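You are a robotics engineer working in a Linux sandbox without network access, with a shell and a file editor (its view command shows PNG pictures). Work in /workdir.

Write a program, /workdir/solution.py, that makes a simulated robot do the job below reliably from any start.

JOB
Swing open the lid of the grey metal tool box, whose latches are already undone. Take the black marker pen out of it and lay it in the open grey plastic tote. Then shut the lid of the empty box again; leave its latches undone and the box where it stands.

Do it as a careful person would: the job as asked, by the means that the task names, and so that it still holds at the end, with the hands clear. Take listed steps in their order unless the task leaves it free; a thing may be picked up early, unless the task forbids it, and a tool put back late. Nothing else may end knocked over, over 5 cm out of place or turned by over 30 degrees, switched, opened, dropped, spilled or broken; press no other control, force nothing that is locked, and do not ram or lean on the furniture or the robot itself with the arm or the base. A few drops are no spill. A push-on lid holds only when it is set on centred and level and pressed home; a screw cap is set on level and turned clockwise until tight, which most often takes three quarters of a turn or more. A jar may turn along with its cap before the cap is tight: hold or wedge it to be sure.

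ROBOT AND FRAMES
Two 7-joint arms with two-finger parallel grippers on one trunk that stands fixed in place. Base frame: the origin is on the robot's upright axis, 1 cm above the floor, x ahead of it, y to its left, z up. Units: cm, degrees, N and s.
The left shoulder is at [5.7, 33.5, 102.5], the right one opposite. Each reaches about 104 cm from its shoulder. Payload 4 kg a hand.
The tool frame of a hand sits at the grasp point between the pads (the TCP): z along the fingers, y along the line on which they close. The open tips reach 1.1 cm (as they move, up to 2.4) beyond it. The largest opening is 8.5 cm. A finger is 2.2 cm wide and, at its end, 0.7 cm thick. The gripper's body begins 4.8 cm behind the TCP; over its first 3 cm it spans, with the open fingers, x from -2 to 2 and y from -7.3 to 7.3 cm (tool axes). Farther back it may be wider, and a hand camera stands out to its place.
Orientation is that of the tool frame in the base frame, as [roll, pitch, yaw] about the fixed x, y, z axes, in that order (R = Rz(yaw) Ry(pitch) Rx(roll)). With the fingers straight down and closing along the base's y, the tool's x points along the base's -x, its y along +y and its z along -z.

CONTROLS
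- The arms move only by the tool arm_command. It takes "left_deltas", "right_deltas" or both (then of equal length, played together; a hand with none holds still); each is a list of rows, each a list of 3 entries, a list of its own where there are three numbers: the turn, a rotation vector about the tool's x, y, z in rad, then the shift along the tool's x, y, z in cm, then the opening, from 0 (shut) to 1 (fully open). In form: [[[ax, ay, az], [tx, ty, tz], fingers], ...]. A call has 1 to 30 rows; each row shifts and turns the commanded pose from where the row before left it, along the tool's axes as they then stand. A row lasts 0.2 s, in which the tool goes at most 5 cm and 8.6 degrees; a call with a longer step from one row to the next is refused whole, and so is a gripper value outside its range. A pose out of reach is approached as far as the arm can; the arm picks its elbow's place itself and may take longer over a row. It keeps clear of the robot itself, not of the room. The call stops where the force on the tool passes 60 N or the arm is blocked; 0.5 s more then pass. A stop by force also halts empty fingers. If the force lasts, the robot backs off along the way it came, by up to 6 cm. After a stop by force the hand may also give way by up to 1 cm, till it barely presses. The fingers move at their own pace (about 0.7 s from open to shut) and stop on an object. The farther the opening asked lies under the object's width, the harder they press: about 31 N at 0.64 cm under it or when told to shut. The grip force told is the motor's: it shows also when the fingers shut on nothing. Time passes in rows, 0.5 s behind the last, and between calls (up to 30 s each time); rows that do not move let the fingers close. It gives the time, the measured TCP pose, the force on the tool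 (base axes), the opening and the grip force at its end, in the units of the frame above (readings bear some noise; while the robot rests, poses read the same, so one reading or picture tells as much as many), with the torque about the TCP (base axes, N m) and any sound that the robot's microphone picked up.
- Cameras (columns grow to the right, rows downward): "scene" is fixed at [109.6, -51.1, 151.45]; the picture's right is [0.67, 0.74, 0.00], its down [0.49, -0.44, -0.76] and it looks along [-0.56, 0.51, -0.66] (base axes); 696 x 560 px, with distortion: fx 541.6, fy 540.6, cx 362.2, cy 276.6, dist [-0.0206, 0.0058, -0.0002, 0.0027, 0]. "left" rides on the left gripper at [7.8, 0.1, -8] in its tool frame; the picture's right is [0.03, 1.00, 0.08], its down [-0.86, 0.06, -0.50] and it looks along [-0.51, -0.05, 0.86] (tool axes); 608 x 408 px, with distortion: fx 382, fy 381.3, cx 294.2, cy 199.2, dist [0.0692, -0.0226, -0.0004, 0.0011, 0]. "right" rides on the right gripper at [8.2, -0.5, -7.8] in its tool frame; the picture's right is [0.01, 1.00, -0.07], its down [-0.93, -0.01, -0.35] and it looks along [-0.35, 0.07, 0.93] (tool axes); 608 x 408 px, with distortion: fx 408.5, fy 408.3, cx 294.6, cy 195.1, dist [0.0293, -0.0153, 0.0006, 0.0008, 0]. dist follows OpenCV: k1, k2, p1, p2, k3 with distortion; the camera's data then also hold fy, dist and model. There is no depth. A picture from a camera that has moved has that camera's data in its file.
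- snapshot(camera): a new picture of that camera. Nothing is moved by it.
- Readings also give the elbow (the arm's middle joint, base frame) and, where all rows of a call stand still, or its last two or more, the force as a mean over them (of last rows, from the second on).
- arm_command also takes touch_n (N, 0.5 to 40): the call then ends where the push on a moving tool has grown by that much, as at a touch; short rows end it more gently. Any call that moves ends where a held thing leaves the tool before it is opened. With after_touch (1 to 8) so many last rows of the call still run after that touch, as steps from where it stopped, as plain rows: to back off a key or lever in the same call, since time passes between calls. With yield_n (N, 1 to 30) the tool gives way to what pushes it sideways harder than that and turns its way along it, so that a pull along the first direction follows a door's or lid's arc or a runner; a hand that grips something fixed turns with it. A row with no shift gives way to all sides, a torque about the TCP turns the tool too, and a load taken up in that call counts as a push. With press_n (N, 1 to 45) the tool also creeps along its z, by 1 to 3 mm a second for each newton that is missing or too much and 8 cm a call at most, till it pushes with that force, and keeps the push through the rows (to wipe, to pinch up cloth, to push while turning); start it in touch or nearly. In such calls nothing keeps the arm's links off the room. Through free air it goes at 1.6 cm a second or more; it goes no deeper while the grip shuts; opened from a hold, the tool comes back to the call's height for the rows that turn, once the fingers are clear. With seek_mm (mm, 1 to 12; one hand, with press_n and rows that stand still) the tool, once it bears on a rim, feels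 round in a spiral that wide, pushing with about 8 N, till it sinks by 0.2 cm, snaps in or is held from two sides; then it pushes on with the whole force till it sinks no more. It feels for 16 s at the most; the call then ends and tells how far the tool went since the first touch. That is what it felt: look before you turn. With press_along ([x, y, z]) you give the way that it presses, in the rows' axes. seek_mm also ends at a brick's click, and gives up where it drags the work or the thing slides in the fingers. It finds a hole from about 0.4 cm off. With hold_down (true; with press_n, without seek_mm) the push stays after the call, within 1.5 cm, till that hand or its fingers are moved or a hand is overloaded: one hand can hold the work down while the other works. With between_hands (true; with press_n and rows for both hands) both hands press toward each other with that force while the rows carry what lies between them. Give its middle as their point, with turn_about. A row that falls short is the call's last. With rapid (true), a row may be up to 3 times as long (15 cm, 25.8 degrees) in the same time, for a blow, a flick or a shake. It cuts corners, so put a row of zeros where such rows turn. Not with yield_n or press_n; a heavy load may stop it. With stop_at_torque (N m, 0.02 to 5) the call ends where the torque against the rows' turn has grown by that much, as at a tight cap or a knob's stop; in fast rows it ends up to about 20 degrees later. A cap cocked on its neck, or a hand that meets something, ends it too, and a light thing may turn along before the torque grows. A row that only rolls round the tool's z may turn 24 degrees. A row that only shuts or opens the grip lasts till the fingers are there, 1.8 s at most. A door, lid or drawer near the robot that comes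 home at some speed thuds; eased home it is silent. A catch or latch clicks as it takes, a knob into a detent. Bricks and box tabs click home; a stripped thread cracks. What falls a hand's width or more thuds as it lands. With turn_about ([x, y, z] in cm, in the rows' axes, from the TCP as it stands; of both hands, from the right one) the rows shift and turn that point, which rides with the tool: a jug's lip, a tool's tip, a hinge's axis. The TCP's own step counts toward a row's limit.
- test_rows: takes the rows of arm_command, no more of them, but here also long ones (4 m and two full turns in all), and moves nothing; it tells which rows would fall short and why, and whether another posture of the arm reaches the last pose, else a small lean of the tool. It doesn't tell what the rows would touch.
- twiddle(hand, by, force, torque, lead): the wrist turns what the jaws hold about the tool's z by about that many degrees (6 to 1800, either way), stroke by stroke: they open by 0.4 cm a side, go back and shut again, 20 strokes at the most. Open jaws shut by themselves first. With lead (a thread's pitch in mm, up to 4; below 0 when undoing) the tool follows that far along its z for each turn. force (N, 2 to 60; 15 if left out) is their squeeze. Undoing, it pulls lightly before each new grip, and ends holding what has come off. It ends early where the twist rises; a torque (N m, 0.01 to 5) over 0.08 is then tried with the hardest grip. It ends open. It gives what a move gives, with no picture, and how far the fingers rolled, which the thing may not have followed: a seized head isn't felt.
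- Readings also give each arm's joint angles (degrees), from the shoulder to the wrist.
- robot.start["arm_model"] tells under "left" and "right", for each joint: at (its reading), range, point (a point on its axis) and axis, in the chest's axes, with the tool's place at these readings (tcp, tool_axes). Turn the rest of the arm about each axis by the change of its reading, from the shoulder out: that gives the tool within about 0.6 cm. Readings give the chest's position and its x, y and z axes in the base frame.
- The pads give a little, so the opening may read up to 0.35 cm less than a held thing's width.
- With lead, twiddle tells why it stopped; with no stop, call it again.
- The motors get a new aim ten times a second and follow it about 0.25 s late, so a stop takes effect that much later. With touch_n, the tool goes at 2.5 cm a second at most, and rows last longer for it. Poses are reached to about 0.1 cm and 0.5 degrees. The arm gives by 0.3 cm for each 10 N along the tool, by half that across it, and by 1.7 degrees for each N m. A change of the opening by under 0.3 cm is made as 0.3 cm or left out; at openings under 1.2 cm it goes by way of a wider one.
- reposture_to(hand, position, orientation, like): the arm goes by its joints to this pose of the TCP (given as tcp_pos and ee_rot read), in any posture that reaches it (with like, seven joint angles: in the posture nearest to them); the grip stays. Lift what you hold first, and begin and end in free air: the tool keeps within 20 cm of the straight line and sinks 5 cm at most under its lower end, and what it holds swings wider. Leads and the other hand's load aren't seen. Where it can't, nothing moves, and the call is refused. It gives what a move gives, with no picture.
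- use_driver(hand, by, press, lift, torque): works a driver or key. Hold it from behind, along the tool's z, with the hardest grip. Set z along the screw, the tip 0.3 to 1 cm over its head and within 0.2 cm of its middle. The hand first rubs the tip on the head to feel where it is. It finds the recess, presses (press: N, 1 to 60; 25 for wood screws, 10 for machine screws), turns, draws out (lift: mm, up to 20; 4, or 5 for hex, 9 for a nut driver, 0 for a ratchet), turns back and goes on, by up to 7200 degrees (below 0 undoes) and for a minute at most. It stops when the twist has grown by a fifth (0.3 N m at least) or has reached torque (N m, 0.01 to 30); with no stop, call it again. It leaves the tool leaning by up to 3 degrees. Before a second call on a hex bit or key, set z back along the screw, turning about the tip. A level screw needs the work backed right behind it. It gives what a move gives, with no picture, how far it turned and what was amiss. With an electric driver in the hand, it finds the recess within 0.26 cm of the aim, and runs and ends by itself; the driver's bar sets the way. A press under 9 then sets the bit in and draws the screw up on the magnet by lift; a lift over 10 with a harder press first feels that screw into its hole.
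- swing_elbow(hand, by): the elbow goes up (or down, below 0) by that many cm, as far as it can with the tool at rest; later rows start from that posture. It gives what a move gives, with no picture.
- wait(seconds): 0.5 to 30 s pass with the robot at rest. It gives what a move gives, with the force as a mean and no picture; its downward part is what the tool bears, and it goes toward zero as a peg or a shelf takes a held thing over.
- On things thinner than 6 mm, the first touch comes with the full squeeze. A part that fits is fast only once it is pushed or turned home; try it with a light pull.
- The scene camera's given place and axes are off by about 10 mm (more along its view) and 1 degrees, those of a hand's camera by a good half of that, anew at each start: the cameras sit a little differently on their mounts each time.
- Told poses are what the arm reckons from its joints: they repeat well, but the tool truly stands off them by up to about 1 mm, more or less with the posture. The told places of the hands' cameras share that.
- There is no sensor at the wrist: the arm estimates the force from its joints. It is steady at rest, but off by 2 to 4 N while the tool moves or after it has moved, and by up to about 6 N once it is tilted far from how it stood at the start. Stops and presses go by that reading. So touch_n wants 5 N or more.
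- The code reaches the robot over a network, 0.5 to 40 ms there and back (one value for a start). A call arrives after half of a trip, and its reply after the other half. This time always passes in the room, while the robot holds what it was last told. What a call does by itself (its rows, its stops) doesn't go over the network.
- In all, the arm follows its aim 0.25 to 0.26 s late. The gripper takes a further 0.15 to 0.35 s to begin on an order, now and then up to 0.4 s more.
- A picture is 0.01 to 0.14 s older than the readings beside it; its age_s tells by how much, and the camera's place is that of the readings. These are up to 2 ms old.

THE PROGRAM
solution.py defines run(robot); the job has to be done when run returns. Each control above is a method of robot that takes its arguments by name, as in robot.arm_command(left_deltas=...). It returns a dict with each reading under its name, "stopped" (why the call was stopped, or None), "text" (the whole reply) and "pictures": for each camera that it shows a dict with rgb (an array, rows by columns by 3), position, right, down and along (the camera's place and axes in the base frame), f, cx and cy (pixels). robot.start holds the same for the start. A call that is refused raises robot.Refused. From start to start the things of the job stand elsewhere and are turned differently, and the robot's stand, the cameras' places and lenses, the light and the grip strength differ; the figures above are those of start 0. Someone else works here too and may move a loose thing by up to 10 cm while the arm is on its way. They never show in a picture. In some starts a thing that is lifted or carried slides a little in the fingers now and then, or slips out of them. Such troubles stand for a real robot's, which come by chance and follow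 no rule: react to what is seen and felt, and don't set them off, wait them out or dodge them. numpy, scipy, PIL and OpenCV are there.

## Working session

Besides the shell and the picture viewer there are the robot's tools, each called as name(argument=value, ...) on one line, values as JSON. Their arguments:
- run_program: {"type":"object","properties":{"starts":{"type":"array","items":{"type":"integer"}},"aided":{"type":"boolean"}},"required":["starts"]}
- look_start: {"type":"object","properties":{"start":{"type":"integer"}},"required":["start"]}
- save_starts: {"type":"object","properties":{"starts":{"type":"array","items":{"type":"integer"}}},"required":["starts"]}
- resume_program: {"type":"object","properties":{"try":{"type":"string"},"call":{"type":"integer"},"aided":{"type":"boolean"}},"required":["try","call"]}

Start 0 reads:
t: 0.0
left_tcp_pos: [39.93, 22.84, 115.44]
left_ee_rot: [180.0, 0.0, 180.0]
left_wrist_force: [0.0, 0.0, 0.0]
left_moment: [0.0, 0.0, 0.0]
left_gripper_width: 8.51
left_gripper_force: 0.1
left_joint angles: [-31.8, 12.1, -61.1, 79.4, 10.5, 94.6, 152.2]
left_elbow: [12.61, 38.12, 143.71]
right_tcp_pos: [37.08, -6.37, 119.86]
right_ee_rot: [-180.0, 0.0, 179.9]
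right_wrist_force: [0.0, 0.0, 0.0]
right_moment: [0.0, 0.0, 0.0]
right_gripper_width: 8.51
right_gripper_force: 0.0
right_joint angles: [40.1, 14.4, -0.4, 61.7, 0.1, 104.0, 139.4]
right_elbow: [14.3, -26.67, 143.2]
chest position: [0.01, -0.0, 102.48]
chest axes: [[1.0, -0.0004, 0.0], [0.0004, 1.0, 0.0], [0.0, 0.0, 1.0]]
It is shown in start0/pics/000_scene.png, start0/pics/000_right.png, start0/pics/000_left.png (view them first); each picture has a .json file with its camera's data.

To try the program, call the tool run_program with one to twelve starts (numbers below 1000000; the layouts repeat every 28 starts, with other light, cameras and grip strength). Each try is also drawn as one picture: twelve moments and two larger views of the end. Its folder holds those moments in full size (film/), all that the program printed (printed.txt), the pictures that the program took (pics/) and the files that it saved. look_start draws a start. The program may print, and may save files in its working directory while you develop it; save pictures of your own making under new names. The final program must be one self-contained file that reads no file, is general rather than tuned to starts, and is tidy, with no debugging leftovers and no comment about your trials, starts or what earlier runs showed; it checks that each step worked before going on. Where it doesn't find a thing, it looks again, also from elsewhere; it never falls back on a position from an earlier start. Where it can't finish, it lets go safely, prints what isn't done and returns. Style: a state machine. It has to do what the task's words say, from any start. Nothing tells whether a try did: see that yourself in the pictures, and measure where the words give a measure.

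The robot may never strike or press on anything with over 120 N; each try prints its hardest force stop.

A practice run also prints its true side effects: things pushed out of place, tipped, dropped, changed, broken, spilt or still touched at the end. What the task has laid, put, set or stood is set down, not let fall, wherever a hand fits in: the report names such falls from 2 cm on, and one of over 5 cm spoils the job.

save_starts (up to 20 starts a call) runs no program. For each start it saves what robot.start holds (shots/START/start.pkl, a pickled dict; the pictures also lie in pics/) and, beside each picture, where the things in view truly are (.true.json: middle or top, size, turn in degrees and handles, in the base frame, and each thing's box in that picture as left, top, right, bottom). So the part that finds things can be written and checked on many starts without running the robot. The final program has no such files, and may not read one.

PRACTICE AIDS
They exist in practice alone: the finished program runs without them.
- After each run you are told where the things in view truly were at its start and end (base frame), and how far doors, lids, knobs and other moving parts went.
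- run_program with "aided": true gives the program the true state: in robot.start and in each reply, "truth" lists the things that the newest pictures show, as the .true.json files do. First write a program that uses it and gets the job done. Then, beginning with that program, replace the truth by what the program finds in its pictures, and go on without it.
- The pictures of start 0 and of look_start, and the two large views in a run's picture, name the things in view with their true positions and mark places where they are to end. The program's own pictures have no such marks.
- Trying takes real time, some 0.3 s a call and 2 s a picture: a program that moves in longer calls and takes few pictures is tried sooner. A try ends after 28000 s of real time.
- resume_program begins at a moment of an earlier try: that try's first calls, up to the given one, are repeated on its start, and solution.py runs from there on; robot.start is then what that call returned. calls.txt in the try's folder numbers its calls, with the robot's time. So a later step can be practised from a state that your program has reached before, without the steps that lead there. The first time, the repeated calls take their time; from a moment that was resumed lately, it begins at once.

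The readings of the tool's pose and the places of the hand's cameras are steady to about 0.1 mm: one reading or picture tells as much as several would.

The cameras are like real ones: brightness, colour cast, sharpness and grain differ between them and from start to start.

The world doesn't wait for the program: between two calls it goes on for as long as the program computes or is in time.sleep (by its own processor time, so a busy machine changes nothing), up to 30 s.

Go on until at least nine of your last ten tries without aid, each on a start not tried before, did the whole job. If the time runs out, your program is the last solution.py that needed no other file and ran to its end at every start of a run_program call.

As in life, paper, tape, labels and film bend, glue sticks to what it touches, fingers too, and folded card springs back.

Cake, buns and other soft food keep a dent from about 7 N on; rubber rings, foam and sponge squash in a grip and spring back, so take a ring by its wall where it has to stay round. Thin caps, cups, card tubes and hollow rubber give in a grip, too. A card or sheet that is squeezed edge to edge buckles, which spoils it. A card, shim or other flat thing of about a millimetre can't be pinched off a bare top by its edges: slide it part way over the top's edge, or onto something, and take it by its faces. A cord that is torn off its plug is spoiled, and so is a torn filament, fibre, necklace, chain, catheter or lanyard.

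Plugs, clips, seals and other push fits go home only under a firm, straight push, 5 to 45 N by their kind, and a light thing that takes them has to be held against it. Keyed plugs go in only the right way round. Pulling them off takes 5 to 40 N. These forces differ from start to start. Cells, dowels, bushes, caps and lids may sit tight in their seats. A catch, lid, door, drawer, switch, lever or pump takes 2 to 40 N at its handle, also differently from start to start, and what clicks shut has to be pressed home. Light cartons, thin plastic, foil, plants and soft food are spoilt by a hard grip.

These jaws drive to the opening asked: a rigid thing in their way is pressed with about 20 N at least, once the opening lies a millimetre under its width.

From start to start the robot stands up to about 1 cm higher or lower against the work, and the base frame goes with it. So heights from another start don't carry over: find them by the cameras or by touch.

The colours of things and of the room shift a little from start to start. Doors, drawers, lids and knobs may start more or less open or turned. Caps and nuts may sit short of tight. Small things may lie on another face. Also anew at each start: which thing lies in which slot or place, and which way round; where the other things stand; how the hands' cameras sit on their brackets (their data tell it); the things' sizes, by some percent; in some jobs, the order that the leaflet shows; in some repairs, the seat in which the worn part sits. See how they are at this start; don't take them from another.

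```bash
cd /workdir; ls -laR . | head -50; cat start0/pics/*.json; nproc; python3 -V; python3 -c "import cv2, scipy, numpy; print(cv2.__version__, scipy.__version__, numpy.__version__)"
```

```text
.:
total 16
drwxr-xr-x  4 agent agent 4096 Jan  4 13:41 .
drwxr-xr-x 22 root  root  4096 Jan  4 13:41 ..
drwxr-xr-x  2 agent agent 4096 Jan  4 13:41 pics
drwxr-xr-x  3 agent agent 4096 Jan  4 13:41 start0

./pics:
total 8
drwxr-xr-x 2 agent agent 4096 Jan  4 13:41 .
drwxr-xr-x 4 agent agent 4096 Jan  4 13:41 ..

./start0:
total 12
drwxr-xr-x 3 agent agent 4096 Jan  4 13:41 .
drwxr-xr-x 4 agent agent 4096 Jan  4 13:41 ..
drwxr-xr-x 2 agent agent 4096 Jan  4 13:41 pics

./start0/pics:
total 1172
drwxr-xr-x 2 agent agent   4096 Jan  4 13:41 .
drwxr-xr-x 3 agent agent   4096 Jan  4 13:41 ..
-rw-r--r-- 1 agent agent    277 Jan  1  1970 000_left.json
-rw-r--r-- 1 agent agent 302598 Jan  1  1970 000_left.png
-rw-r--r-- 1 agent agent    272 Jan  1  1970 000_right.json
-rw-r--r-- 1 agent agent 308349 Jan  1  1970 000_right.png
-rw-r--r-- 1 agent agent    272 Jan  1  1970 000_scene.json
-rw-r--r-- 1 agent agent 562178 Jan  1  1970 000_scene.png
{"position": [32.11, 22.96, 123.61], "right": [-0.0268, 0.9965, -0.0791], "down": [0.8625, 0.0631, 0.5021], "along": [0.5055, -0.0548, -0.8611], "f": 382.0, "cx": 294.2, "cy": 199.2, "fy": 381.3, "dist": [0.0692, -0.0226, -0.0004, 0.0011, 0], "model": "radial", "age_s": 0.054}{"position": [28.73, -6.74, 127.61], "right": [-0.0115, 0.9977, 0.066], "down": [0.9352, -0.0127, 0.3538], "along": [0.3538, 0.0657, -0.933], "f": 408.5, "cx": 294.6, "cy": 195.1, "fy": 408.3, "dist": [0.0293, -0.0153, 0.0006, 0.0008, 0], "model": "radial", "age_s": 0.03}{"position": [109.6, -51.1, 151.45], "right": [0.6711, 0.7414, 0.0], "down": [0.4858, -0.4398, -0.7553],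 "along": [-0.56, 0.5069, -0.6553], "f": 541.6, "cx": 362.2, "cy": 276.6, "fy": 540.6, "dist": [-0.0206, 0.0058, -0.0002, 0.0027, 0], "model": "radial", "age_s": 0.026}2
Python 3.13.15
4.12.0 1.16.1 2.3.5
```

View /workdir/start0/pics/000_scene.png

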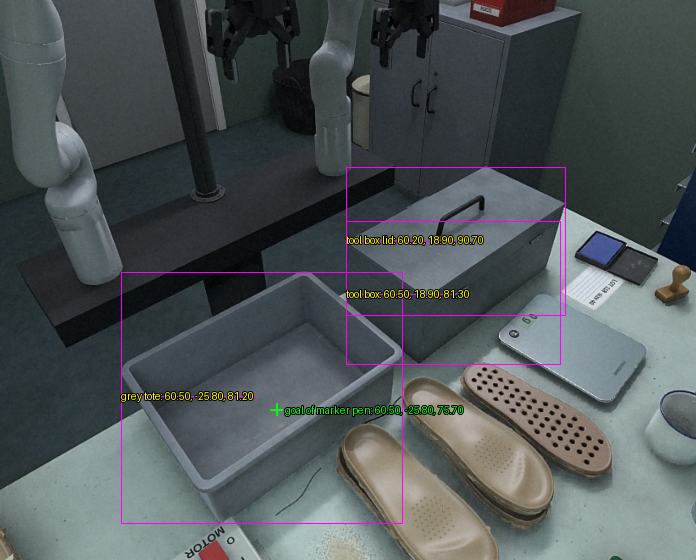

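View /workdir/start0/pics/000_right.png

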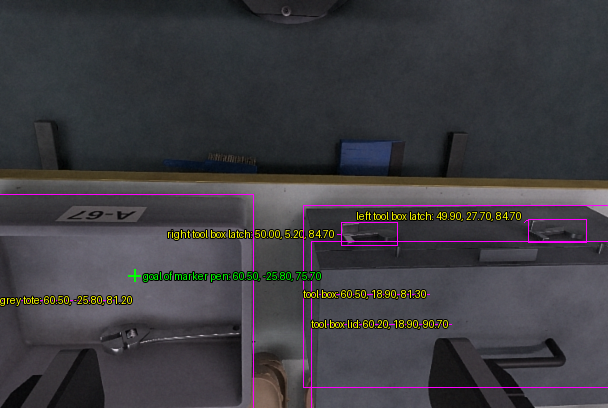

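View /workdir/start0/pics/000_left.png

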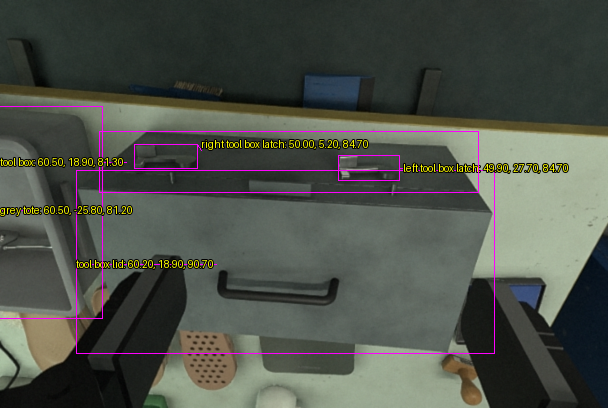

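save_starts(starts=[0,1,2,3,4,5,6,7,8,9,10,11,12,13,14,15,16,17,18,19])

```text
shots/0: start.pkl, pics/000_scene.true.json, pics/000_right.true.json, pics/000_left.true.json
shots/1: start.pkl, pics/000_scene.true.json, pics/000_right.true.json, pics/000_left.true.json
shots/2: start.pkl, pics/000_scene.true.json, pics/000_right.true.json, pics/000_left.true.json
shots/3: start.pkl, pics/000_scene.true.json, pics/000_right.true.json, pics/000_left.true.json
shots/4: start.pkl, pics/000_scene.true.json, pics/000_right.true.json, pics/000_left.true.json
shots/5: start.pkl, pics/000_scene.true.json, pics/000_right.true.json, pics/000_left.true.json
shots/6: start.pkl, pics/000_scene.true.json, pics/000_right.true.json, pics/000_left.true.json
shots/7: start.pkl, pics/000_scene.true.json, pics/000_right.true.json, pics/000_left.true.json
shots/8: start.pkl, pics/000_scene.true.json, pics/000_right.true.json, pics/000_left.true.json
shots/9: start.pkl, pics/000_scene.true.json, pics/000_right.true.json, pics/000_left.true.json
shots/10: start.pkl, pics/000_scene.true.json, pics/000_right.true.json, pics/000_left.true.json
shots/11: start.pkl, pics/000_scene.true.json, pics/000_right.true.json, pics/000_left.true.json
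shots/12: start.pkl, pics/000_scene.true.json, pics/000_right.true.json, pics/000_left.true.json
shots/13: start.pkl, pics/000_scene.true.json, pics/000_right.true.json, pics/000_left.true.json
shots/14: start.pkl, pics/000_scene.true.json, pics/000_right.true.json, pics/000_left.true.json
shots/15: start.pkl, pics/000_scene.true.json, pics/000_right.true.json, pics/000_left.true.json
shots/16: start.pkl, pics/000_scene.true.json, pics/000_right.true.json, pics/000_left.true.json
shots/17: start.pkl, pics/000_scene.true.json, pics/000_right.true.json, pics/000_left.true.json
shots/18: start.pkl, pics/000_scene.true.json, pics/000_right.true.json, pics/000_left.true.json
shots/19: start.pkl, pics/000_scene.true.json, pics/000_right.true.json, pics/000_left.true.json
```

```bash
cd /workdir; ls shots/0 shots/0/pics; for c in scene right left; do cat shots/0/pics/000_$c.true.json; echo; done; python3 -c "
import pickle
s=pickle.load(open('shots/0/start.pkl','rb'))
for k,v in s.items():
    if k=='pictures':
        for c,p in v.items(): print(c,{a:(b if a!='rgb' else b.shape) for a,b in p.items()})
    else: print(k,':',v)
"
```

```text
shots/0:
pics
start.pkl

shots/0/pics:
000_left.json
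000_left.png
000_left.true.json
000_right.json
000_right.png
000_right.true.json
000_scene.json
000_scene.png
000_scene.true.json
{"time_s": 0.0, "things": [{"name": "tool box lid", "centre": [60.2, 18.9, 90.7], "handles": [[60.3, 18.9, 94.5]], "moves": "turns", "axis": [-0.01, 1.0, 0.0], "pivot": [70.3, 18.9, 87.3], "now": -0.0, "shut_open": [0.0, 105.0], "box": [346, 167, 565, 315]}, {"name": "grey tote", "centre": [60.5, -25.8, 81.2], "size": [34.9, 26.2, 12.3], "yaw": -91.0, "tilt": 0, "foot_top_z": [75.0, 87.3], "box": [121, 272, 402, 523]}, {"name": "left tool box latch", "centre": [49.9, 27.7, 84.7], "handles": [[49.1, 25.7, 84.4]], "moves": "turns", "axis": [1.0, 0.01, 0.0], "pivot": [50.4, 30.1, 84.7], "now": 80.0, "shut_open": [0.0, 80.0]}, {"name": "right tool box latch", "centre": [50.0, 5.2, 84.7], "handles": [[49.3, 3.2, 84.4]], "moves": "turns", "axis": [1.0, 0.01, 0.0], "pivot": [50.5, 7.6, 84.7], "now": 80.0, "shut_open": [0.0, 80.0]}, {"name": "tool box", "centre": [60.5, 18.9, 81.3], "size": [20.2, 39.9, 12.6], "yaw": -180.0, "tilt": 0, "foot_top_z": [75.0, 87.6], "box": [346, 221, 560, 364]}]}
{"time_s": 0.0, "things": [{"name": "tool box lid", "centre": [60.2, 18.9, 90.7], "handles": [[60.3, 18.9, 94.5]], "moves": "turns", "axis": [-0.01, 1.0, 0.0], "pivot": [70.3, 18.9, 87.3], "now": -0.0, "shut_open": [0.0, 105.0], "box": [311, 241, 617, 412]}, {"name": "grey tote", "centre": [60.5, -25.8, 81.2], "size": [34.9, 26.2, 12.3], "yaw": -91.0, "tilt": 0, "foot_top_z": [75.0, 87.3], "box": [-26, 194, 253, 412]}, {"name": "left tool box latch", "centre": [49.9, 27.7, 84.7], "handles": [[49.1, 25.7, 84.4]], "moves": "turns", "axis": [1.0, 0.01, 0.0], "pivot": [50.4, 30.1, 84.7], "now": 80.0, "shut_open": [0.0, 80.0], "box": [528, 219, 586, 242]}, {"name": "right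 tool box latch", "centre": [50.0, 5.2, 84.7], "handles": [[49.3, 3.2, 84.4]], "moves": "turns", "axis": [1.0, 0.01, 0.0], "pivot": [50.5, 7.6, 84.7], "now": 80.0, "shut_open": [0.0, 80.0], "box": [341, 222, 397, 245]}, {"name": "tool box", "centre": [60.5, 18.9, 81.3], "size": [20.2, 39.9, 12.6], "yaw": -180.0, "tilt": 0, "foot_top_z": [75.0, 87.6], "box": [303, 205, 617, 387]}]}
{"time_s": 0.0, "things": [{"name": "tool box lid", "centre": [60.2, 18.9, 90.7], "handles": [[60.3, 18.9, 94.5]], "moves": "turns", "axis": [-0.01, 1.0, 0.0], "pivot": [70.3, 18.9, 87.3], "now": -0.0, "shut_open": [0.0, 105.0], "box": [76, 170, 494, 353]}, {"name": "grey tote", "centre": [60.5, -25.8, 81.2], "size": [34.9, 26.2, 12.3], "yaw": -91.0, "tilt": 0, "foot_top_z": [75.0, 87.3], "box": [-24, 106, 102, 318]}, {"name": "left tool box latch", "centre": [49.9, 27.7, 84.7], "handles": [[49.1, 25.7, 84.4]], "moves": "turns", "axis": [1.0, 0.01, 0.0], "pivot": [50.4, 30.1, 84.7], "now": 80.0, "shut_open": [0.0, 80.0], "box": [338, 155, 399, 180]}, {"name": "right tool box latch", "centre": [50.0, 5.2, 84.7], "handles": [[49.3, 3.2, 84.4]], "moves": "turns", "axis": [1.0, 0.01, 0.0], "pivot": [50.5, 7.6, 84.7], "now": 80.0, "shut_open": [0.0, 80.0], "box": [134, 144, 197, 168]}, {"name": "tool box", "centre": [60.5, 18.9, 81.3], "size": [20.2, 39.9, 12.6], "yaw": -180.0, "tilt": 0, "foot_top_z": [75.0, 87.6], "box": [99, 131, 478, 192]}]}
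stopped : None
text : t: 0.0
left_tcp_pos: [39.93, 22.84, 115.44]
left_ee_rot: [180.0, 0.0, 180.0]
left_wrist_force: [0.0, 0.0, 0.0]
left_moment: [0.0, 0.0, 0.0]
left_gripper_width: 8.51
left_gripper_force: 0.1
left_joint angles: [-31.8, 12.1, -61.1, 79.4, 10.5, 94.6, 152.2]
left_elbow: [12.61, 38.12, 143.71]
right_tcp_pos: [37.08, -6.37, 119.86]
right_ee_rot: [-180.0, 0.0, 179.9]
right_wrist_force: [0.0, 0.0, 0.0]
right_moment: [0.0, 0.0, 0.0]
right_gripper_width: 8.51
right_gripper_force: 0.0
right_joint angles: [40.1, 14.4, -0.4, 61.7, 0.1, 104.0, 139.4]
right_elbow: [14.3, -26.67, 143.2]
chest position: [0.01, -0.0, 102.48]
chest axes: [[1.0, -0.0004, 0.0], [0.0004, 1.0, 0.0], [0.0, 0.0, 1.0]]
t : 0.0
left_tcp_pos : [39.93, 22.84, 115.44]
left_ee_rot : [180.0, 0.0, 180.0]
left_wrist_force : [0.0, 0.0, 0.0]
left_moment : [0.0, 0.0, 0.0]
left_gripper_width : 8.51
left_gripper_force : 0.1
left_joint angles : [-31.8, 12.1, -61.1, 79.4, 10.5, 94.6, 152.2]
left_elbow : [12.61, 38.12, 143.71]
right_tcp_pos : [37.08, -6.37, 119.86]
right_ee_rot : [-180.0, 0.0, 179.9]
right_wrist_force : [0.0, 0.0, 0.0]
right_moment : [0.0, 0.0, 0.0]
right_gripper_width : 8.51
right_gripper_force : 0.0
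right_joint angles : [40.1, 14.4, -0.4, 61.7, 0.1, 104.0, 139.4]
right_elbow : [14.3, -26.67, 143.2]
chest position : [0.01, -0.0, 102.48]
chest axes : [[1.0, -0.0004, 0.0], [0.0004, 1.0, 0.0], [0.0, 0.0, 1.0]]
scene {'position': array([109.6 , -51.1 , 151.45]), 'right': array([0.6711, 0.7414, 0.    ]), 'down': array([ 0.4858, -0.4398, -0.7553]), 'along': array([-0.56  ,  0.5069, -0.6553]), 'f': 541.6, 'cx': 362.2, 'cy': 276.6, 'fy': 540.6, 'dist': array([-0.0206,  0.0058, -0.0002,  0.0027,  0.    ]), 'model': 'radial', 'age_s': 0.026, 'rgb': (560, 696, 3)}
right {'position': array([ 28.73,  -6.74, 127.61]), 'right': array([-0.0115,  0.9977,  0.066 ]), 'down': array([ 0.9352, -0.0127,  0.3538]), 'along': array([ 0.3538,  0.0657, -0.933 ]), 'f': 408.5, 'cx': 294.6, 'cy': 195.1, 'fy': 408.3, 'dist': array([ 0.0293, -0.0153,  0.0006,  0.0008,  0.    ]), 'model': 'radial', 'age_s': 0.03, 'rgb': (408, 608, 3)}
left {'position': array([ 32.11,  22.96, 123.61]), 'right': array([-0.0268,  0.9965, -0.0791]), 'down': array([0.8625, 0.0631, 0.5021]), 'along': array([ 0.5055, -0.0548, -0.8611]), 'f': 382.0, 'cx': 294.2, 'cy': 199.2, 'fy': 381.3, 'dist': array([ 0.0692, -0.0226, -0.0004,  0.0011,  0.    ]), 'model': 'radial', 'age_s': 0.054, 'rgb': (408, 608, 3)}
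arm_model : {'left': {'at': [-31.78, 12.05, -61.05, 79.42, 10.54, 94.62, 152.16], 'range': [[-175.0, 175.0], [-126.0, 126.0], [-175.0, 175.0], [2.0, 145.0], [-175.0, 175.0], [-117.0, 117.0], [-175.0, 175.0]], 'point': [[6.0, 33.0, -12.84], [5.72, 33.46, 0.0], [9.12, 36.31, 20.57], [12.55, 38.08, 41.27], [30.61, 27.82, 43.05], [39.94, 22.86, 43.91], [39.92, 22.85, 27.16]], 'axis': [[0.0, 0.0, -1.0], [-0.5267, 0.8501, 0.0], [0.1775, 0.11, 0.978], [0.4725, 0.8622, -0.1827], [0.8812, -0.4659, 0.0803], [0.4674, 0.884, -0.0004], [-0.0005, -0.0003, -1.0]], 'slides': [False, False, False, False, False, False, False], 'tcp': [39.92, 22.84, 12.96], 'tool_axes': [[-1.0, 0.0004, 0.0005], [0.0004, 1.0, -0.0003], [-0.0005, -0.0003, -1.0]]}, 'right': {'at': [40.14, 14.38, -0.43, 61.7, 0.14, 103.95, 139.36], 'range': [[-175.0, 175.0], [-126.0, 126.0], [-175.0, 175.0], [2.0, 145.0], [-175.0, 175.0], [-117.0, 117.0], [-175.0, 175.0]], 'point': [[6.0, -33.0, -12.84], [6.35, -33.41, 0.0], [10.75, -30.53, 20.38], [14.33, -26.68, 40.76], [29.3, -13.04, 45.77], [37.1, -6.35, 48.32], [37.09, -6.35, 31.57]], 'axis': [[0.0, 0.0, 1.0], [-0.6447, 0.7644, 0.0], [-0.1899, -0.1602, -0.9687], [-0.6502, 0.7598, 0.0018], [-0.7378, -0.6308, -0.2405], [-0.6497, 0.7602, -0.0005], [0.0001, 0.0008, 1.0]], 'slides': [False, False, False, False, False, False, False], 'tcp': [37.08, -6.36, 17.37], 'tool_axes': [[-1.0, 0.002, 0.0001], [0.002, 1.0, -0.0008], [-0.0001, -0.0008, -1.0]]}}
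```

save_starts(starts=[20,21,22,23,24,25,26,27,28,29,30,31,32,33,34,35,36,37,38,39])

```text
shots/20: start.pkl, pics/000_scene.true.json, pics/000_right.true.json, pics/000_left.true.json
shots/21: start.pkl, pics/000_scene.true.json, pics/000_right.true.json, pics/000_left.true.json
shots/22: start.pkl, pics/000_scene.true.json, pics/000_right.true.json, pics/000_left.true.json
shots/23: start.pkl, pics/000_scene.true.json, pics/000_right.true.json, pics/000_left.true.json
shots/24: start.pkl, pics/000_scene.true.json, pics/000_right.true.json, pics/000_left.true.json
shots/25: start.pkl, pics/000_scene.true.json, pics/000_right.true.json, pics/000_left.true.json
shots/26: start.pkl, pics/000_scene.true.json, pics/000_right.true.json, pics/000_left.true.json
shots/27: start.pkl, pics/000_scene.true.json, pics/000_right.true.json, pics/000_left.true.json
shots/28: start.pkl, pics/000_scene.true.json, pics/000_right.true.json, pics/000_left.true.json
shots/29: start.pkl, pics/000_scene.true.json, pics/000_right.true.json, pics/000_left.true.json
shots/30: start.pkl, pics/000_scene.true.json, pics/000_right.true.json, pics/000_left.true.json
shots/31: start.pkl, pics/000_scene.true.json, pics/000_right.true.json, pics/000_left.true.json
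shots/32: start.pkl, pics/000_scene.true.json, pics/000_right.true.json, pics/000_left.true.json
shots/33: start.pkl, pics/000_scene.true.json, pics/000_right.true.json, pics/000_left.true.json
shots/34: start.pkl, pics/000_scene.true.json, pics/000_right.true.json, pics/000_left.true.json
shots/35: start.pkl, pics/000_scene.true.json, pics/000_right.true.json, pics/000_left.true.json
shots/36: start.pkl, pics/000_scene.true.json, pics/000_right.true.json, pics/000_left.true.json
shots/37: start.pkl, pics/000_scene.true.json, pics/000_right.true.json, pics/000_left.true.json
shots/38: start.pkl, pics/000_scene.true.json, pics/000_right.true.json, pics/000_left.true.json
shots/39: start.pkl, pics/000_scene.true.json, pics/000_right.true.json, pics/000_left.true.json
```

```bash
cd /workdir; mkdir -p dev; cat > dev/summ.py <<'E'
import json,pickle,numpy as np,cv2,os
for s in range(40):
    if not os.path.exists(f'shots/{s}'): continue
    T={}
    for c in ['scene','left','right']:
        for t in json.load(open(f'shots/{s}/pics/000_{c}.true.json'))['things']: T[t['name']]=t
    st=pickle.load(open(f'shots/{s}/start.pkl','rb'))
    b=T['tool box'];l=T['tool box lid'];t=T['grey tote']
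    print(s,'box',b['centre'],b['size'],b['yaw'],b['foot_top_z'],'lid',l['centre'],l['handles'],l['pivot'],l['now'],l['shut_open'],'| tote',t['centre'],t['size'],t['yaw'], [k for k in T if k not in('tool box','tool box lid','grey tote','left tool box latch','right tool box latch')])
    print('     ',st['left_tcp_pos'],st['right_tcp_pos'],st['pictures']['scene']['position'],[st['pictures'][c]['rgb'].shape for c in st['pictures']],[st['pictures'][c]['f'] for c in st['pictures']],T['left tool box latch']['now'],T['right tool box latch']['now'])
for c in ['scene','left','right']:
  for k in range(3):
    ims=[cv2.resize(cv2.imread(f'shots/{s}/pics/000_{c}.png'),(480,380 if c=='scene' else 322),interpolation=cv2.INTER_AREA) for s in range(12*k,12*k+12)]
    for i,im in enumerate(ims): cv2.putText(im,str(12*k+i),(5,25),0,0.8,(0,255,255),2)
    cv2.imwrite(f'dev/m_{c}{k}.png',np.vstack([np.hstack(ims[i*4:i*4+4]) for i in range(3)]))
E
python3 dev/summ.py
```

```text
0 box [60.5, 18.9, 81.3] [20.2, 39.9, 12.6] -180.0 [75.0, 87.6] lid [60.2, 18.9, 90.7] [[60.3, 18.9, 94.5]] [70.3, 18.9, 87.3] -0.0 [0.0, 105.0] | tote [60.5, -25.8, 81.2] [34.9, 26.2, 12.3] -91.0 []
      [39.93, 22.84, 115.44] [37.08, -6.37, 119.86] [109.6  -51.1  151.45] [(560, 696, 3), (408, 608, 3), (408, 608, 3)] [541.6, 408.5, 382.0] 80.0 80.0
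1 box [63.6, 21.6, 82.3] [21.1, 41.8, 13.2] 178.0 [75.7, 88.9] lid [63.3, 21.6, 92.1] [[63.4, 21.6, 96.1]] [73.8, 21.2, 88.6] -0.0 [0.0, 105.0] | tote [63.0, -22.5, 82.0] [36.5, 27.4, 12.3] -92.0 []
      [39.41, 23.72, 112.39] [37.29, -4.82, 112.38] [ 93.6  -67.24 150.6 ] [(560, 696, 3), (408, 608, 3), (408, 608, 3)] [497.9, 389.6, 317.1] 80.0 80.0Traceback (most recent call last):
  File "/workdir/dev/summ.py", line 8, in <module>
    b=T['tool box'];l=T['tool box lid'];t=T['grey tote']
      ~^^^^^^^^^^^^
KeyError: 'tool box'
```

```bash
cd /workdir; for c in scene right left; do cat shots/2/pics/000_$c.true.json; echo; done; sed -i "s/b=T\['tool box'\];l=T\['tool box lid'\];t=T\['grey tote'\]/import collections;D=collections.defaultdict(lambda:None);T=collections.defaultdict(lambda:D,T);b=T['tool box'];l=T['tool box lid'];t=T['grey tote']/" dev/summ.py; python3 dev/summ.py
```

```text
{"time_s": 0.0, "things": [{"name": "tool box lid", "centre": [60.3, 22.9, 92.9], "handles": [[60.4, 22.9, 96.8]], "moves": "turns", "axis": [0.07, 1.0, 0.0], "pivot": [70.6, 22.2, 89.4], "now": -0.0, "shut_open": [0.0, 105.0], "box": [348, 277, 680, 534]}, {"name": "grey tote", "centre": [58.4, -21.1, 83.0], "size": [36.2, 27.2, 12.3], "yaw": -94.0, "tilt": 0, "foot_top_z": [76.7, 89.2], "box": [112, 199, 379, 423]}, {"name": "right tool box latch", "centre": [48.7, 9.5, 86.7], "handles": [[47.8, 7.5, 86.4]], "moves": "turns", "axis": [1.0, -0.07, 0.0], "pivot": [49.4, 12.0, 86.8], "now": 80.0, "shut_open": [0.0, 80.0]}, {"name": "left tool box latch", "centre": [50.3, 32.8, 86.7], "handles": [[49.3, 30.7, 86.4]], "moves": "turns", "axis": [1.0, -0.07, 0.0], "pivot": [50.9, 35.2, 86.8], "now": 80.0, "shut_open": [0.0, 80.0]}]}
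{"time_s": 0.0, "things": [{"name": "tool box lid", "centre": [60.3, 22.9, 92.9], "handles": [[60.4, 22.9, 96.8]], "moves": "turns", "axis": [0.07, 1.0, 0.0], "pivot": [70.6, 22.2, 89.4], "now": -0.0, "shut_open": [0.0, 105.0], "box": [358, 252, 633, 416]}, {"name": "grey tote", "centre": [58.4, -21.1, 83.0], "size": [36.2, 27.2, 12.3], "yaw": -94.0, "tilt": 0, "foot_top_z": [76.7, 89.2], "box": [-28, 189, 334, 413]}, {"name": "right tool box latch", "centre": [48.7, 9.5, 86.7], "handles": [[47.8, 7.5, 86.4]], "moves": "turns", "axis": [1.0, -0.07, 0.0], "pivot": [49.4, 12.0, 86.8], "now": 80.0, "shut_open": [0.0, 80.0], "box": [401, 225, 459, 250]}, {"name": "left tool box latch", "centre": [50.3, 32.8, 86.7], "handles": [[49.3, 30.7, 86.4]], "moves": "turns", "axis": [1.0, -0.07, 0.0], "pivot": [50.9, 35.2, 86.8], "now": 80.0, "shut_open": [0.0, 80.0], "box": [585, 230, 629, 255]}]}
{"time_s": 0.0, "things": [{"name": "tool box lid", "centre": [60.3, 22.9, 92.9], "handles": [[60.4, 22.9, 96.8]], "moves": "turns", "axis": [0.07, 1.0, 0.0], "pivot": [70.6, 22.2, 89.4], "now": -0.0, "shut_open": [0.0, 105.0], "box": [101, 253, 510, 412]}, {"name": "grey tote", "centre": [58.4, -21.1, 83.0], "size": [36.2, 27.2, 12.3], "yaw": -94.0, "tilt": 0, "foot_top_z": [76.7, 89.2], "box": [-10, 207, 127, 416]}, {"name": "right tool box latch", "centre": [48.7, 9.5, 86.7], "handles": [[47.8, 7.5, 86.4]], "moves": "turns", "axis": [1.0, -0.07, 0.0], "pivot": [49.4, 12.0, 86.8], "now": 80.0, "shut_open": [0.0, 80.0], "box": [159, 228, 219, 252]}, {"name": "left tool box latch", "centre": [50.3, 32.8, 86.7], "handles": [[49.3, 30.7, 86.4]], "moves": "turns", "axis": [1.0, -0.07, 0.0], "pivot": [50.9, 35.2, 86.8], "now": 80.0, "shut_open": [0.0, 80.0], "box": [354, 227, 412, 251]}]}
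0 box [60.5, 18.9, 81.3] [20.2, 39.9, 12.6] -180.0 [75.0, 87.6] lid [60.2, 18.9, 90.7] [[60.3, 18.9, 94.5]] [70.3, 18.9, 87.3] -0.0 [0.0, 105.0] | tote [60.5, -25.8, 81.2] [34.9, 26.2, 12.3] -91.0 []
      [39.93, 22.84, 115.44] [37.08, -6.37, 119.86] [109.6  -51.1  151.45] [(560, 696, 3), (408, 608, 3), (408, 608, 3)] [541.6, 408.5, 382.0] 80.0 80.0
1 box [63.6, 21.6, 82.3] [21.1, 41.8, 13.2] 178.0 [75.7, 88.9] lid [63.3, 21.6, 92.1] [[63.4, 21.6, 96.1]] [73.8, 21.2, 88.6] -0.0 [0.0, 105.0] | tote [63.0, -22.5, 82.0] [36.5, 27.4, 12.3] -92.0 []
      [39.41, 23.72, 112.39] [37.29, -4.82, 112.38] [ 93.6  -67.24 150.6 ] [(560, 696, 3), (408, 608, 3), (408, 608, 3)] [497.9, 389.6, 317.1] 80.0 80.0
2 box None None None None lid [60.3, 22.9, 92.9] [[60.4, 22.9, 96.8]] [70.6, 22.2, 89.4] -0.0 [0.0, 105.0] | tote [58.4, -21.1, 83.0] [36.2, 27.2, 12.3] -94.0 []
      [37.8, 26.17, 119.42] [36.93, -7.22, 113.06] [100.88  17.46 171.42] [(560, 696, 3), (408, 608, 3), (408, 608, 3)] [605.0, 327.9, 362.1] 80.0 80.0
3 box None None None None lid [56.0, 29.7, 90.7] [[56.1, 29.7, 94.4]] [65.7, 30.6, 87.4] -0.0 [0.0, 105.0] | tote [60.5, -12.7, 81.7] [36.9, 27.7, 12.3] -86.0 ['adjustable spanner', 'black rubber string']
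      [32.31, 32.61, 120.95] [45.43, -7.33, 110.33] [ 91.29 -63.34 142.98] [(560, 696, 3), (408, 608, 3), (408, 608, 3)] [529.1, 317.5, 323.1] 80.0 80.0
4 box [59.5, 22.9, 81.5] [18.4, 36.5, 11.5] -168.0 [75.7, 87.2] lid [59.3, 22.8, 90.0] [[59.4, 22.8, 93.5]] [68.3, 24.8, 86.9] -0.0 [0.0, 105.0] | tote [64.9, -19.0, 81.8] [34.3, 25.7, 12.3] -83.0 []
      [38.63, 24.89, 116.71] [37.04, -6.78, 115.07] [ 84.8   65.06 139.69] [(560, 696, 3), (408, 608, 3), (408, 608, 3)] [706.5, 337.3, 398.1] 80.0 80.0
5 box [61.1, 21.1, 81.5] [18.8, 37.2, 11.7] 177.0 [75.6, 87.4] lid [60.8, 21.1, 90.3] [[60.9, 21.1, 93.8]] [70.2, 20.6, 87.1] -0.0 [0.0, 105.0] | tote [61.5, -21.9, 81.7] [34.9, 26.2, 12.1] -91.0 []
      [40.03, 22.64, 115.94] [37.07, -6.42, 117.37] [ 89.19 -42.14 168.35] [(560, 696, 3), (408, 608, 3), (408, 608, 3)] [482.3, 331.0, 393.4] 80.0 80.0
6 box [55.9, 30.3, 82.8] [21.0, 41.5, 13.1] -174.0 [76.3, 89.4] lid [55.7, 30.3, 92.6] [[55.8, 30.3, 96.5]] [66.1, 31.3, 89.1] -0.0 [0.0, 105.0] | tote [61.2, -13.4, 82.4] [34.3, 25.7, 12.3] -84.0 []
      [33.69, 31.28, 118.42] [37.63, -1.4, 112.79] [ 93.2  -94.16 161.7 ] [(560, 696, 3), (408, 608, 3), (408, 608, 3)] [745.5, 362.7, 391.7] 80.0 80.0
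7 box [64.8, 14.5, 83.1] [20.5, 40.5, 12.8] 177.0 [76.7, 89.5] lid [64.5, 14.5, 92.6] [[64.6, 14.5, 96.4]] [74.7, 13.9, 89.2] -0.0 [0.0, 105.0] | tote [60.8, -29.1, 83.0] [37.0, 27.8, 12.4] -96.0 ['adjustable spanner']
      [42.15, 18.46, 112.6] [44.72, -10.93, 112.69] [103.61 -38.26 169.88] [(560, 696, 3), (408, 608, 3), (408, 608, 3)] [526.5, 403.0, 415.1] 80.0 80.0
8 box [62.9, 23.7, 82.7] [19.7, 38.9, 12.3] -177.0 [76.5, 88.8] lid [62.6, 23.7, 91.8] [[62.7, 23.7, 95.5]] [72.4, 24.3, 88.5] -0.0 [0.0, 105.0] | tote [65.4, -23.1, 82.6] [36.9, 27.7, 11.9] -88.0 []
      [38.91, 24.5, 117.35] [36.53, -8.95, 118.15] [106.   52.4 145.2] [(560, 696, 3), (408, 608, 3), (408, 608, 3)] [623.2, 327.6, 334.5] 80.0 80.0
9 box None None None None lid [66.0, 15.7, 92.3] [[66.1, 15.7, 96.0]] [75.8, 14.2, 89.0] -0.0 [0.0, 105.0] | tote [60.7, -25.0, 83.0] [36.9, 27.7, 12.3] -98.0 []
      [32.34, 19.35, 121.97] [36.72, -8.13, 118.37] [  9.87 -64.91 149.54] [(560, 696, 3), (408, 608, 3), (408, 608, 3)] [587.4, 332.4, 345.2] 80.0 80.0
10 box None None None None lid [56.4, 29.3, 92.1] [[56.5, 29.3, 96.0]] [66.8, 30.5, 88.6] -0.0 [0.0, 105.0] | tote [62.6, -14.3, 82.0] [33.5, 25.1, 12.4] -83.0 []
      [33.87, 31.08, 119.51] [37.54, -2.29, 112.36] [ 93.32  65.83 144.04] [(560, 696, 3), (408, 608, 3), (408, 608, 3)] [643.7, 397.3, 328.4] 80.0 80.0
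11 box None None None None lid [56.7, 25.5, 92.2] [[56.8, 25.5, 95.9]] [66.7, 25.5, 88.8] -0.0 [0.0, 105.0] | tote [58.4, -20.7, 82.5] [36.9, 27.7, 11.5] -90.0 []
      [34.01, 30.97, 120.6] [37.55, -2.74, 111.96] [ 87.73  49.22 162.3 ] [(560, 696, 3), (408, 608, 3), (408, 608, 3)] [618.6, 337.3, 389.2] 80.0 80.0
12 box [63.3, 23.2, 81.2] [18.8, 37.2, 11.7] 176.0 [75.3, 87.1] lid [63.0, 23.3, 90.0] [[63.1, 23.2, 93.5]] [72.4, 22.6, 86.8] -0.0 [0.0, 105.0] | tote [58.6, -27.3, 81.1] [34.9, 26.2, 11.5] 86.0 ['adjustable spanner', 'black rubber string']
      [40.37, 22.05, 115.69] [45.18, -8.43, 109.29] [ 98.82  48.43 152.46] [(560, 696, 3), (408, 608, 3), (408, 608, 3)] [598.3, 369.6, 333.2] 80.0 80.0
13 box [59.9, 21.7, 81.2] [19.8, 39.2, 12.4] -179.0 [75.0, 87.4] lid [59.7, 21.7, 90.4] [[59.8, 21.7, 94.1]] [69.5, 21.9, 87.1] -0.0 [0.0, 105.0] | tote [62.6, -23.9, 81.1] [37.2, 27.9, 12.2] -85.0 ['adjustable spanner']
      [44.43, 31.24, 114.64] [44.38, -12.17, 110.16] [100.98  22.67 170.19] [(560, 696, 3), (408, 608, 3), (408, 608, 3)] [571.1, 334.7, 337.3] 80.0 80.0
14 box None None None None lid [58.0, 31.2, 91.7] [[58.1, 31.2, 95.5]] [68.2, 31.8, 88.2] -0.0 [0.0, 105.0] | tote [64.7, -14.3, 81.8] [35.8, 26.8, 12.2] -83.0 []
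      [34.46, 30.47, 119.79] [37.26, -5.18, 117.8] [104.19 -49.39 152.  ] [(560, 696, 3), (408, 608, 3), (408, 608, 3)] [527.3, 381.7, 361.2] 80.0 80.0
15 box [58.9, 21.2, 82.7] [20.4, 40.4, 12.7] -174.0 [76.3, 89.1] lid [58.7, 21.2, 92.2] [[58.8, 21.2, 96.0]] [68.7, 22.2, 88.8] -0.0 [0.0, 105.0] | tote [61.9, -21.6, 82.0] [36.9, 27.7, 11.2] -88.0 ['adjustable spanner']
      [38.37, 25.3, 119.85] [45.53, -6.2, 112.19] [107.51 -54.13 149.97] [(560, 696, 3), (408, 608, 3), (408, 608, 3)] [521.3, 345.2, 401.5] 80.0 80.0
16 box [58.4, 22.3, 81.0] [18.6, 36.9, 11.6] 180.0 [75.1, 86.8] lid [58.2, 22.3, 89.6] [[58.3, 22.3, 93.1]] [67.5, 22.3, 86.5] -0.0 [0.0, 105.0] | tote [61.5, -22.5, 81.4] [35.2, 26.4, 12.4] -87.0 []
      [40.13, 22.44, 114.02] [45.46, -6.69, 112.87] [111.03 -24.78 160.76] [(560, 696, 3), (408, 608, 3), (408, 608, 3)] [558.8, 356.0, 365.4] 80.0 80.0
17 box None None None None lid [63.8, 19.4, 92.0] [[63.9, 19.4, 95.6]] [73.4, 19.1, 88.8] -0.0 [0.0, 105.0] | tote [63.9, -23.3, 82.8] [35.0, 26.3, 11.7] -91.0 []
      [32.62, 18.71, 123.33] [35.61, -12.09, 119.1] [112.11  39.4  146.34] [(560, 696, 3), (408, 608, 3), (408, 608, 3)] [632.6, 336.2, 381.0] 80.0 80.0
18 box [63.3, 23.3, 81.5] [18.3, 36.2, 11.4] -177.0 [75.8, 87.2] lid [63.1, 23.3, 90.0] [[63.2, 23.3, 93.4]] [72.1, 23.8, 86.9] -0.0 [0.0, 105.0] | tote [66.7, -18.3, 81.6] [34.7, 26.0, 11.6] -86.0 []
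      [44.81, 30.78, 113.7] [44.77, -10.58, 113.1] [ 96.82  39.27 163.42] [(560, 696, 3), (408, 608, 3), (408, 608, 3)] [625.8, 370.9, 348.1] 80.0 80.0
19 box None None None None lid [63.5, 23.3, 91.4] [[63.5, 23.3, 95.0]] [73.1, 23.3, 88.1] -0.0 [0.0, 105.0] | tote [65.1, -18.5, 82.3] [35.0, 26.2, 12.0] -89.0 []
      [35.51, 29.28, 118.26] [36.08, -10.56, 116.2] [108.69   3.36 171.44] [(560, 696, 3), (408, 608, 3), (408, 608, 3)] [653.5, 328.6, 394.4] 80.0 80.0
20 box None None None None lid [60.0, 24.1, 91.3] [[60.1, 24.1, 95.0]] [69.8, 25.3, 88.0] -0.0 [0.0, 105.0] | tote [66.3, -17.7, 81.7] [33.5, 25.1, 11.5] -85.0 []
      [36.78, 27.57, 118.07] [44.69, -10.93, 113.27] [ 85.14  90.58 171.36] [(560, 696, 3), (408, 608, 3), (408, 608, 3)] [760.5, 357.0, 335.9] 80.0 80.0
21 box [58.6, 19.4, 81.3] [19.9, 39.3, 12.4] -179.0 [75.0, 87.5] lid [58.4, 19.4, 90.5] [[58.5, 19.4, 94.2]] [68.3, 19.5, 87.1] -0.0 [0.0, 105.0] | tote [58.1, -22.1, 81.1] [34.5, 25.9, 12.1] -93.0 ['adjustable spanner']
      [37.12, 27.16, 115.81] [45.03, -8.91, 112.56] [ 95.36  18.91 168.78] [(560, 696, 3), (408, 608, 3), (408, 608, 3)] [591.4, 329.7, 386.3] 80.0 80.0
22 box [60.6, 26.6, 81.5] [19.8, 39.1, 12.3] -173.0 [75.4, 87.7] lid [60.4, 26.6, 90.8] [[60.5, 26.6, 94.4]] [70.1, 27.8, 87.4] -0.0 [0.0, 105.0] | tote [64.7, -18.1, 81.6] [36.9, 27.7, 12.3] -87.0 []
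      [41.49, 35.04, 115.87] [37.37, -4.56, 113.56] [103.87  53.41 150.84] [(560, 696, 3), (408, 608, 3), (408, 608, 3)] [583.4, 321.7, 317.7] 80.0 80.0
23 box None None None None lid [61.8, 27.3, 91.5] [[61.9, 27.3, 95.3]] [72.0, 27.7, 88.0] -0.0 [0.0, 105.0] | tote [64.3, -17.1, 81.2] [34.8, 26.1, 11.3] -89.0 []
      [35.93, 28.62, 118.63] [37.58, -1.58, 111.49] [ 85.91  57.69 157.2 ] [(560, 696, 3), (408, 608, 3), (408, 608, 3)] [612.8, 374.7, 346.6] 80.0 80.0
24 box None None None None lid [62.3, 24.9, 92.3] [[62.4, 24.9, 96.3]] [72.8, 25.9, 88.7] -0.0 [0.0, 105.0] | tote [67.6, -18.8, 81.5] [33.6, 25.2, 11.6] -84.0 []
      [36.26, 28.27, 120.84] [36.5, -9.12, 116.06] [ 59.78 -76.4  147.26] [(560, 696, 3), (408, 608, 3), (408, 608, 3)] [554.1, 372.1, 373.9] 80.0 80.0
25 box None None None None lid [60.9, 22.9, 91.6] [[61.0, 22.9, 95.4]] [71.0, 22.5, 88.1] -0.0 [0.0, 105.0] | tote [59.4, -22.0, 81.8] [37.4, 28.1, 12.0] -93.0 []
      [35.21, 29.64, 121.7] [37.39, -4.33, 114.37] [ 91.65 -55.53 165.14] [(560, 696, 3), (408, 608, 3), (408, 608, 3)] [474.6, 332.2, 345.9] 80.0 80.0
26 box [60.5, 24.8, 81.0] [19.1, 37.8, 11.9] -175.0 [75.1, 87.0] lid [60.3, 24.7, 89.9] [[60.4, 24.7, 93.5]] [69.8, 25.5, 86.7] -0.0 [0.0, 105.0] | tote [66.7, -18.0, 80.9] [34.5, 25.9, 11.6] -85.0 []
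      [36.76, 27.69, 116.06] [37.0, -6.8, 118.5] [107.59 -36.47 159.65] [(560, 696, 3), (408, 608, 3), (408, 608, 3)] [472.2, 355.1, 344.0] 80.0 80.0
27 box None None None None lid [59.5, 25.9, 91.5] [[59.6, 25.9, 95.0]] [68.8, 25.0, 88.3] -0.0 [0.0, 105.0] | tote [59.4, -19.9, 83.2] [36.9, 27.7, 12.3] -92.0 []
      [31.72, 20.26, 123.27] [36.99, -7.23, 118.59] [ 78.14 -45.63 172.05] [(560, 696, 3), (408, 608, 3), (408, 608, 3)] [441.8, 352.3, 321.3] 80.0 80.0
28 box None None None None lid [60.2, 18.9, 90.7] [[60.3, 18.9, 94.5]] [70.3, 18.9, 87.3] -0.0 [0.0, 105.0] | tote [60.5, -25.8, 81.2] [34.9, 26.2, 12.3] -91.0 []
      [33.8, 16.56, 119.13] [37.11, -6.02, 120.25] [105.33  33.53 155.06] [(560, 696, 3), (408, 608, 3), (408, 608, 3)] [611.4, 400.6, 382.9] 80.0 80.0
29 box None None None None lid [63.3, 21.6, 92.1] [[63.4, 21.6, 96.1]] [73.8, 21.2, 88.6] -0.0 [0.0, 105.0] | tote [63.0, -22.5, 82.0] [36.5, 27.4, 12.3] -92.0 ['adjustable spanner']
      [30.81, 21.59, 124.32] [44.39, -11.95, 112.33] [ 86.7  -46.42 172.29] [(560, 696, 3), (408, 608, 3), (408, 608, 3)] [418.9, 388.4, 399.5] None 80.0
30 box None None None None lid [60.3, 22.9, 92.9] [[60.4, 22.9, 96.8]] [70.6, 22.2, 89.4] -0.0 [0.0, 105.0] | tote [58.4, -21.1, 83.0] [36.2, 27.2, 12.3] -94.0 []
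      [32.73, 18.53, 122.24] [36.62, -8.62, 118.79] [102.19  25.   166.7 ] [(560, 696, 3), (408, 608, 3), (408, 608, 3)] [602.0, 317.3, 412.6] 80.0 80.0
31 box [56.2, 29.7, 81.5] [19.7, 38.9, 12.3] -174.0 [75.4, 87.7] lid [56.0, 29.7, 90.7] [[56.1, 29.7, 94.4]] [65.7, 30.6, 87.4] -0.0 [0.0, 105.0] | tote [60.5, -12.7, 81.7] [36.9, 27.7, 12.3] -86.0 ['adjustable spanner']
      [36.46, 27.96, 115.08] [45.69, -5.22, 115.16] [ 91.73 -29.98 169.24] [(560, 696, 3), (408, 608, 3), (408, 608, 3)] [479.7, 367.2, 347.5] 80.0 80.0
32 box [59.5, 22.9, 81.5] [18.4, 36.5, 11.5] -168.0 [75.7, 87.2] lid [59.3, 22.8, 90.0] [[59.4, 22.9, 93.5]] [68.3, 24.8, 86.9] -0.0 [0.0, 105.0] | tote [64.9, -19.0, 81.8] [34.3, 25.7, 12.3] -83.0 ['adjustable spanner']
      [35.51, 29.19, 120.95] [45.41, -7.35, 109.16] [ 92.95  50.73 160.32] [(560, 696, 3), (408, 608, 3), (408, 608, 3)] [606.2, 345.3, 365.6] 80.0 80.0
33 box None None None None lid [60.8, 21.1, 90.3] [[60.9, 21.1, 93.8]] [70.2, 20.6, 87.1] -0.0 [0.0, 105.0] | tote [61.5, -21.9, 81.7] [34.9, 26.2, 12.1] -91.0 []
      [37.8, 26.17, 119.97] [36.81, -7.7, 113.63] [ 72.07  67.59 140.99] [(560, 696, 3), (408, 608, 3), (408, 608, 3)] [711.6, 367.1, 395.7] 80.0 80.0
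34 box None None None None lid [55.7, 30.3, 92.6] [[55.8, 30.3, 96.5]] [66.1, 31.3, 89.1] -0.0 [0.0, 105.0] | tote [61.2, -13.4, 82.4] [34.3, 25.7, 12.3] -84.0 []
      [31.87, 33.1, 121.33] [37.57, -0.62, 112.82] [ 88.17 -40.94 169.17] [(560, 696, 3), (408, 608, 3), (408, 608, 3)] [449.4, 340.6, 356.3] 80.0 80.0
35 box None None None None lid [64.5, 14.5, 92.6] [[64.6, 14.5, 96.4]] [74.7, 13.9, 89.2] -0.0 [0.0, 105.0] | tote [60.8, -29.1, 83.0] [37.0, 27.8, 12.4] -96.0 []
      [33.54, 16.97, 118.71] [35.84, -11.45, 115.11] [ 48.68  63.06 145.19] [(560, 696, 3), (408, 608, 3), (408, 608, 3)] [649.1, 345.4, 359.0] 80.0 80.0
36 box [62.9, 23.8, 82.7] [19.7, 38.9, 12.3] -177.0 [76.5, 88.8] lid [62.6, 23.7, 91.8] [[62.7, 23.7, 95.5]] [72.4, 24.3, 88.5] -0.0 [0.0, 105.0] | tote [65.4, -23.1, 82.6] [36.9, 27.7, 11.9] -88.0 []
      [41.75, 34.82, 115.44] [37.12, -6.22, 119.78] [ 91.65 -73.38 144.86] [(560, 696, 3), (408, 608, 3), (408, 608, 3)] [505.4, 359.2, 363.5] 80.0 80.0
37 box None None None None lid [66.0, 15.7, 92.3] [[66.1, 15.7, 96.0]] [75.8, 14.2, 89.0] -0.0 [0.0, 105.0] | tote [60.7, -25.0, 83.0] [36.9, 27.7, 12.3] -98.0 []
      [39.92, 22.79, 118.11] [36.01, -11.07, 115.83] [ 72.79 -79.72 148.57] [(560, 696, 3), (408, 608, 3), (408, 608, 3)] [507.3, 371.9, 323.3] 80.0 80.0
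38 box [56.7, 29.3, 82.4] [21.0, 41.5, 13.1] -173.0 [75.8, 88.9] lid [56.4, 29.3, 92.1] [[56.5, 29.3, 96.0]] [66.8, 30.5, 88.6] -0.0 [0.0, 105.0] | tote [62.6, -14.3, 82.0] [33.5, 25.1, 12.4] -83.0 []
      [42.86, 45.69, 112.32] [37.63, -0.11, 112.29] [ 73.42  68.16 163.65] [(560, 696, 3), (408, 608, 3), (408, 608, 3)] [655.6, 351.0, 328.6] 80.0 80.0
39 box [57.0, 25.5, 82.9] [20.0, 39.6, 12.5] -180.0 [76.7, 89.2] lid [56.7, 25.5, 92.2] [[56.8, 25.5, 95.9]] [66.7, 25.5, 88.8] -0.0 [0.0, 105.0] | tote [58.4, -20.7, 82.5] [36.9, 27.7, 11.5] -90.0 ['adjustable spanner', 'black rubber string']
      [35.47, 29.14, 117.15] [44.77, -10.34, 112.01] [ 86.02  53.28 157.97] [(560, 696, 3), (408, 608, 3), (408, 608, 3)] [637.8, 417.9, 337.6] 80.0 80.0
```

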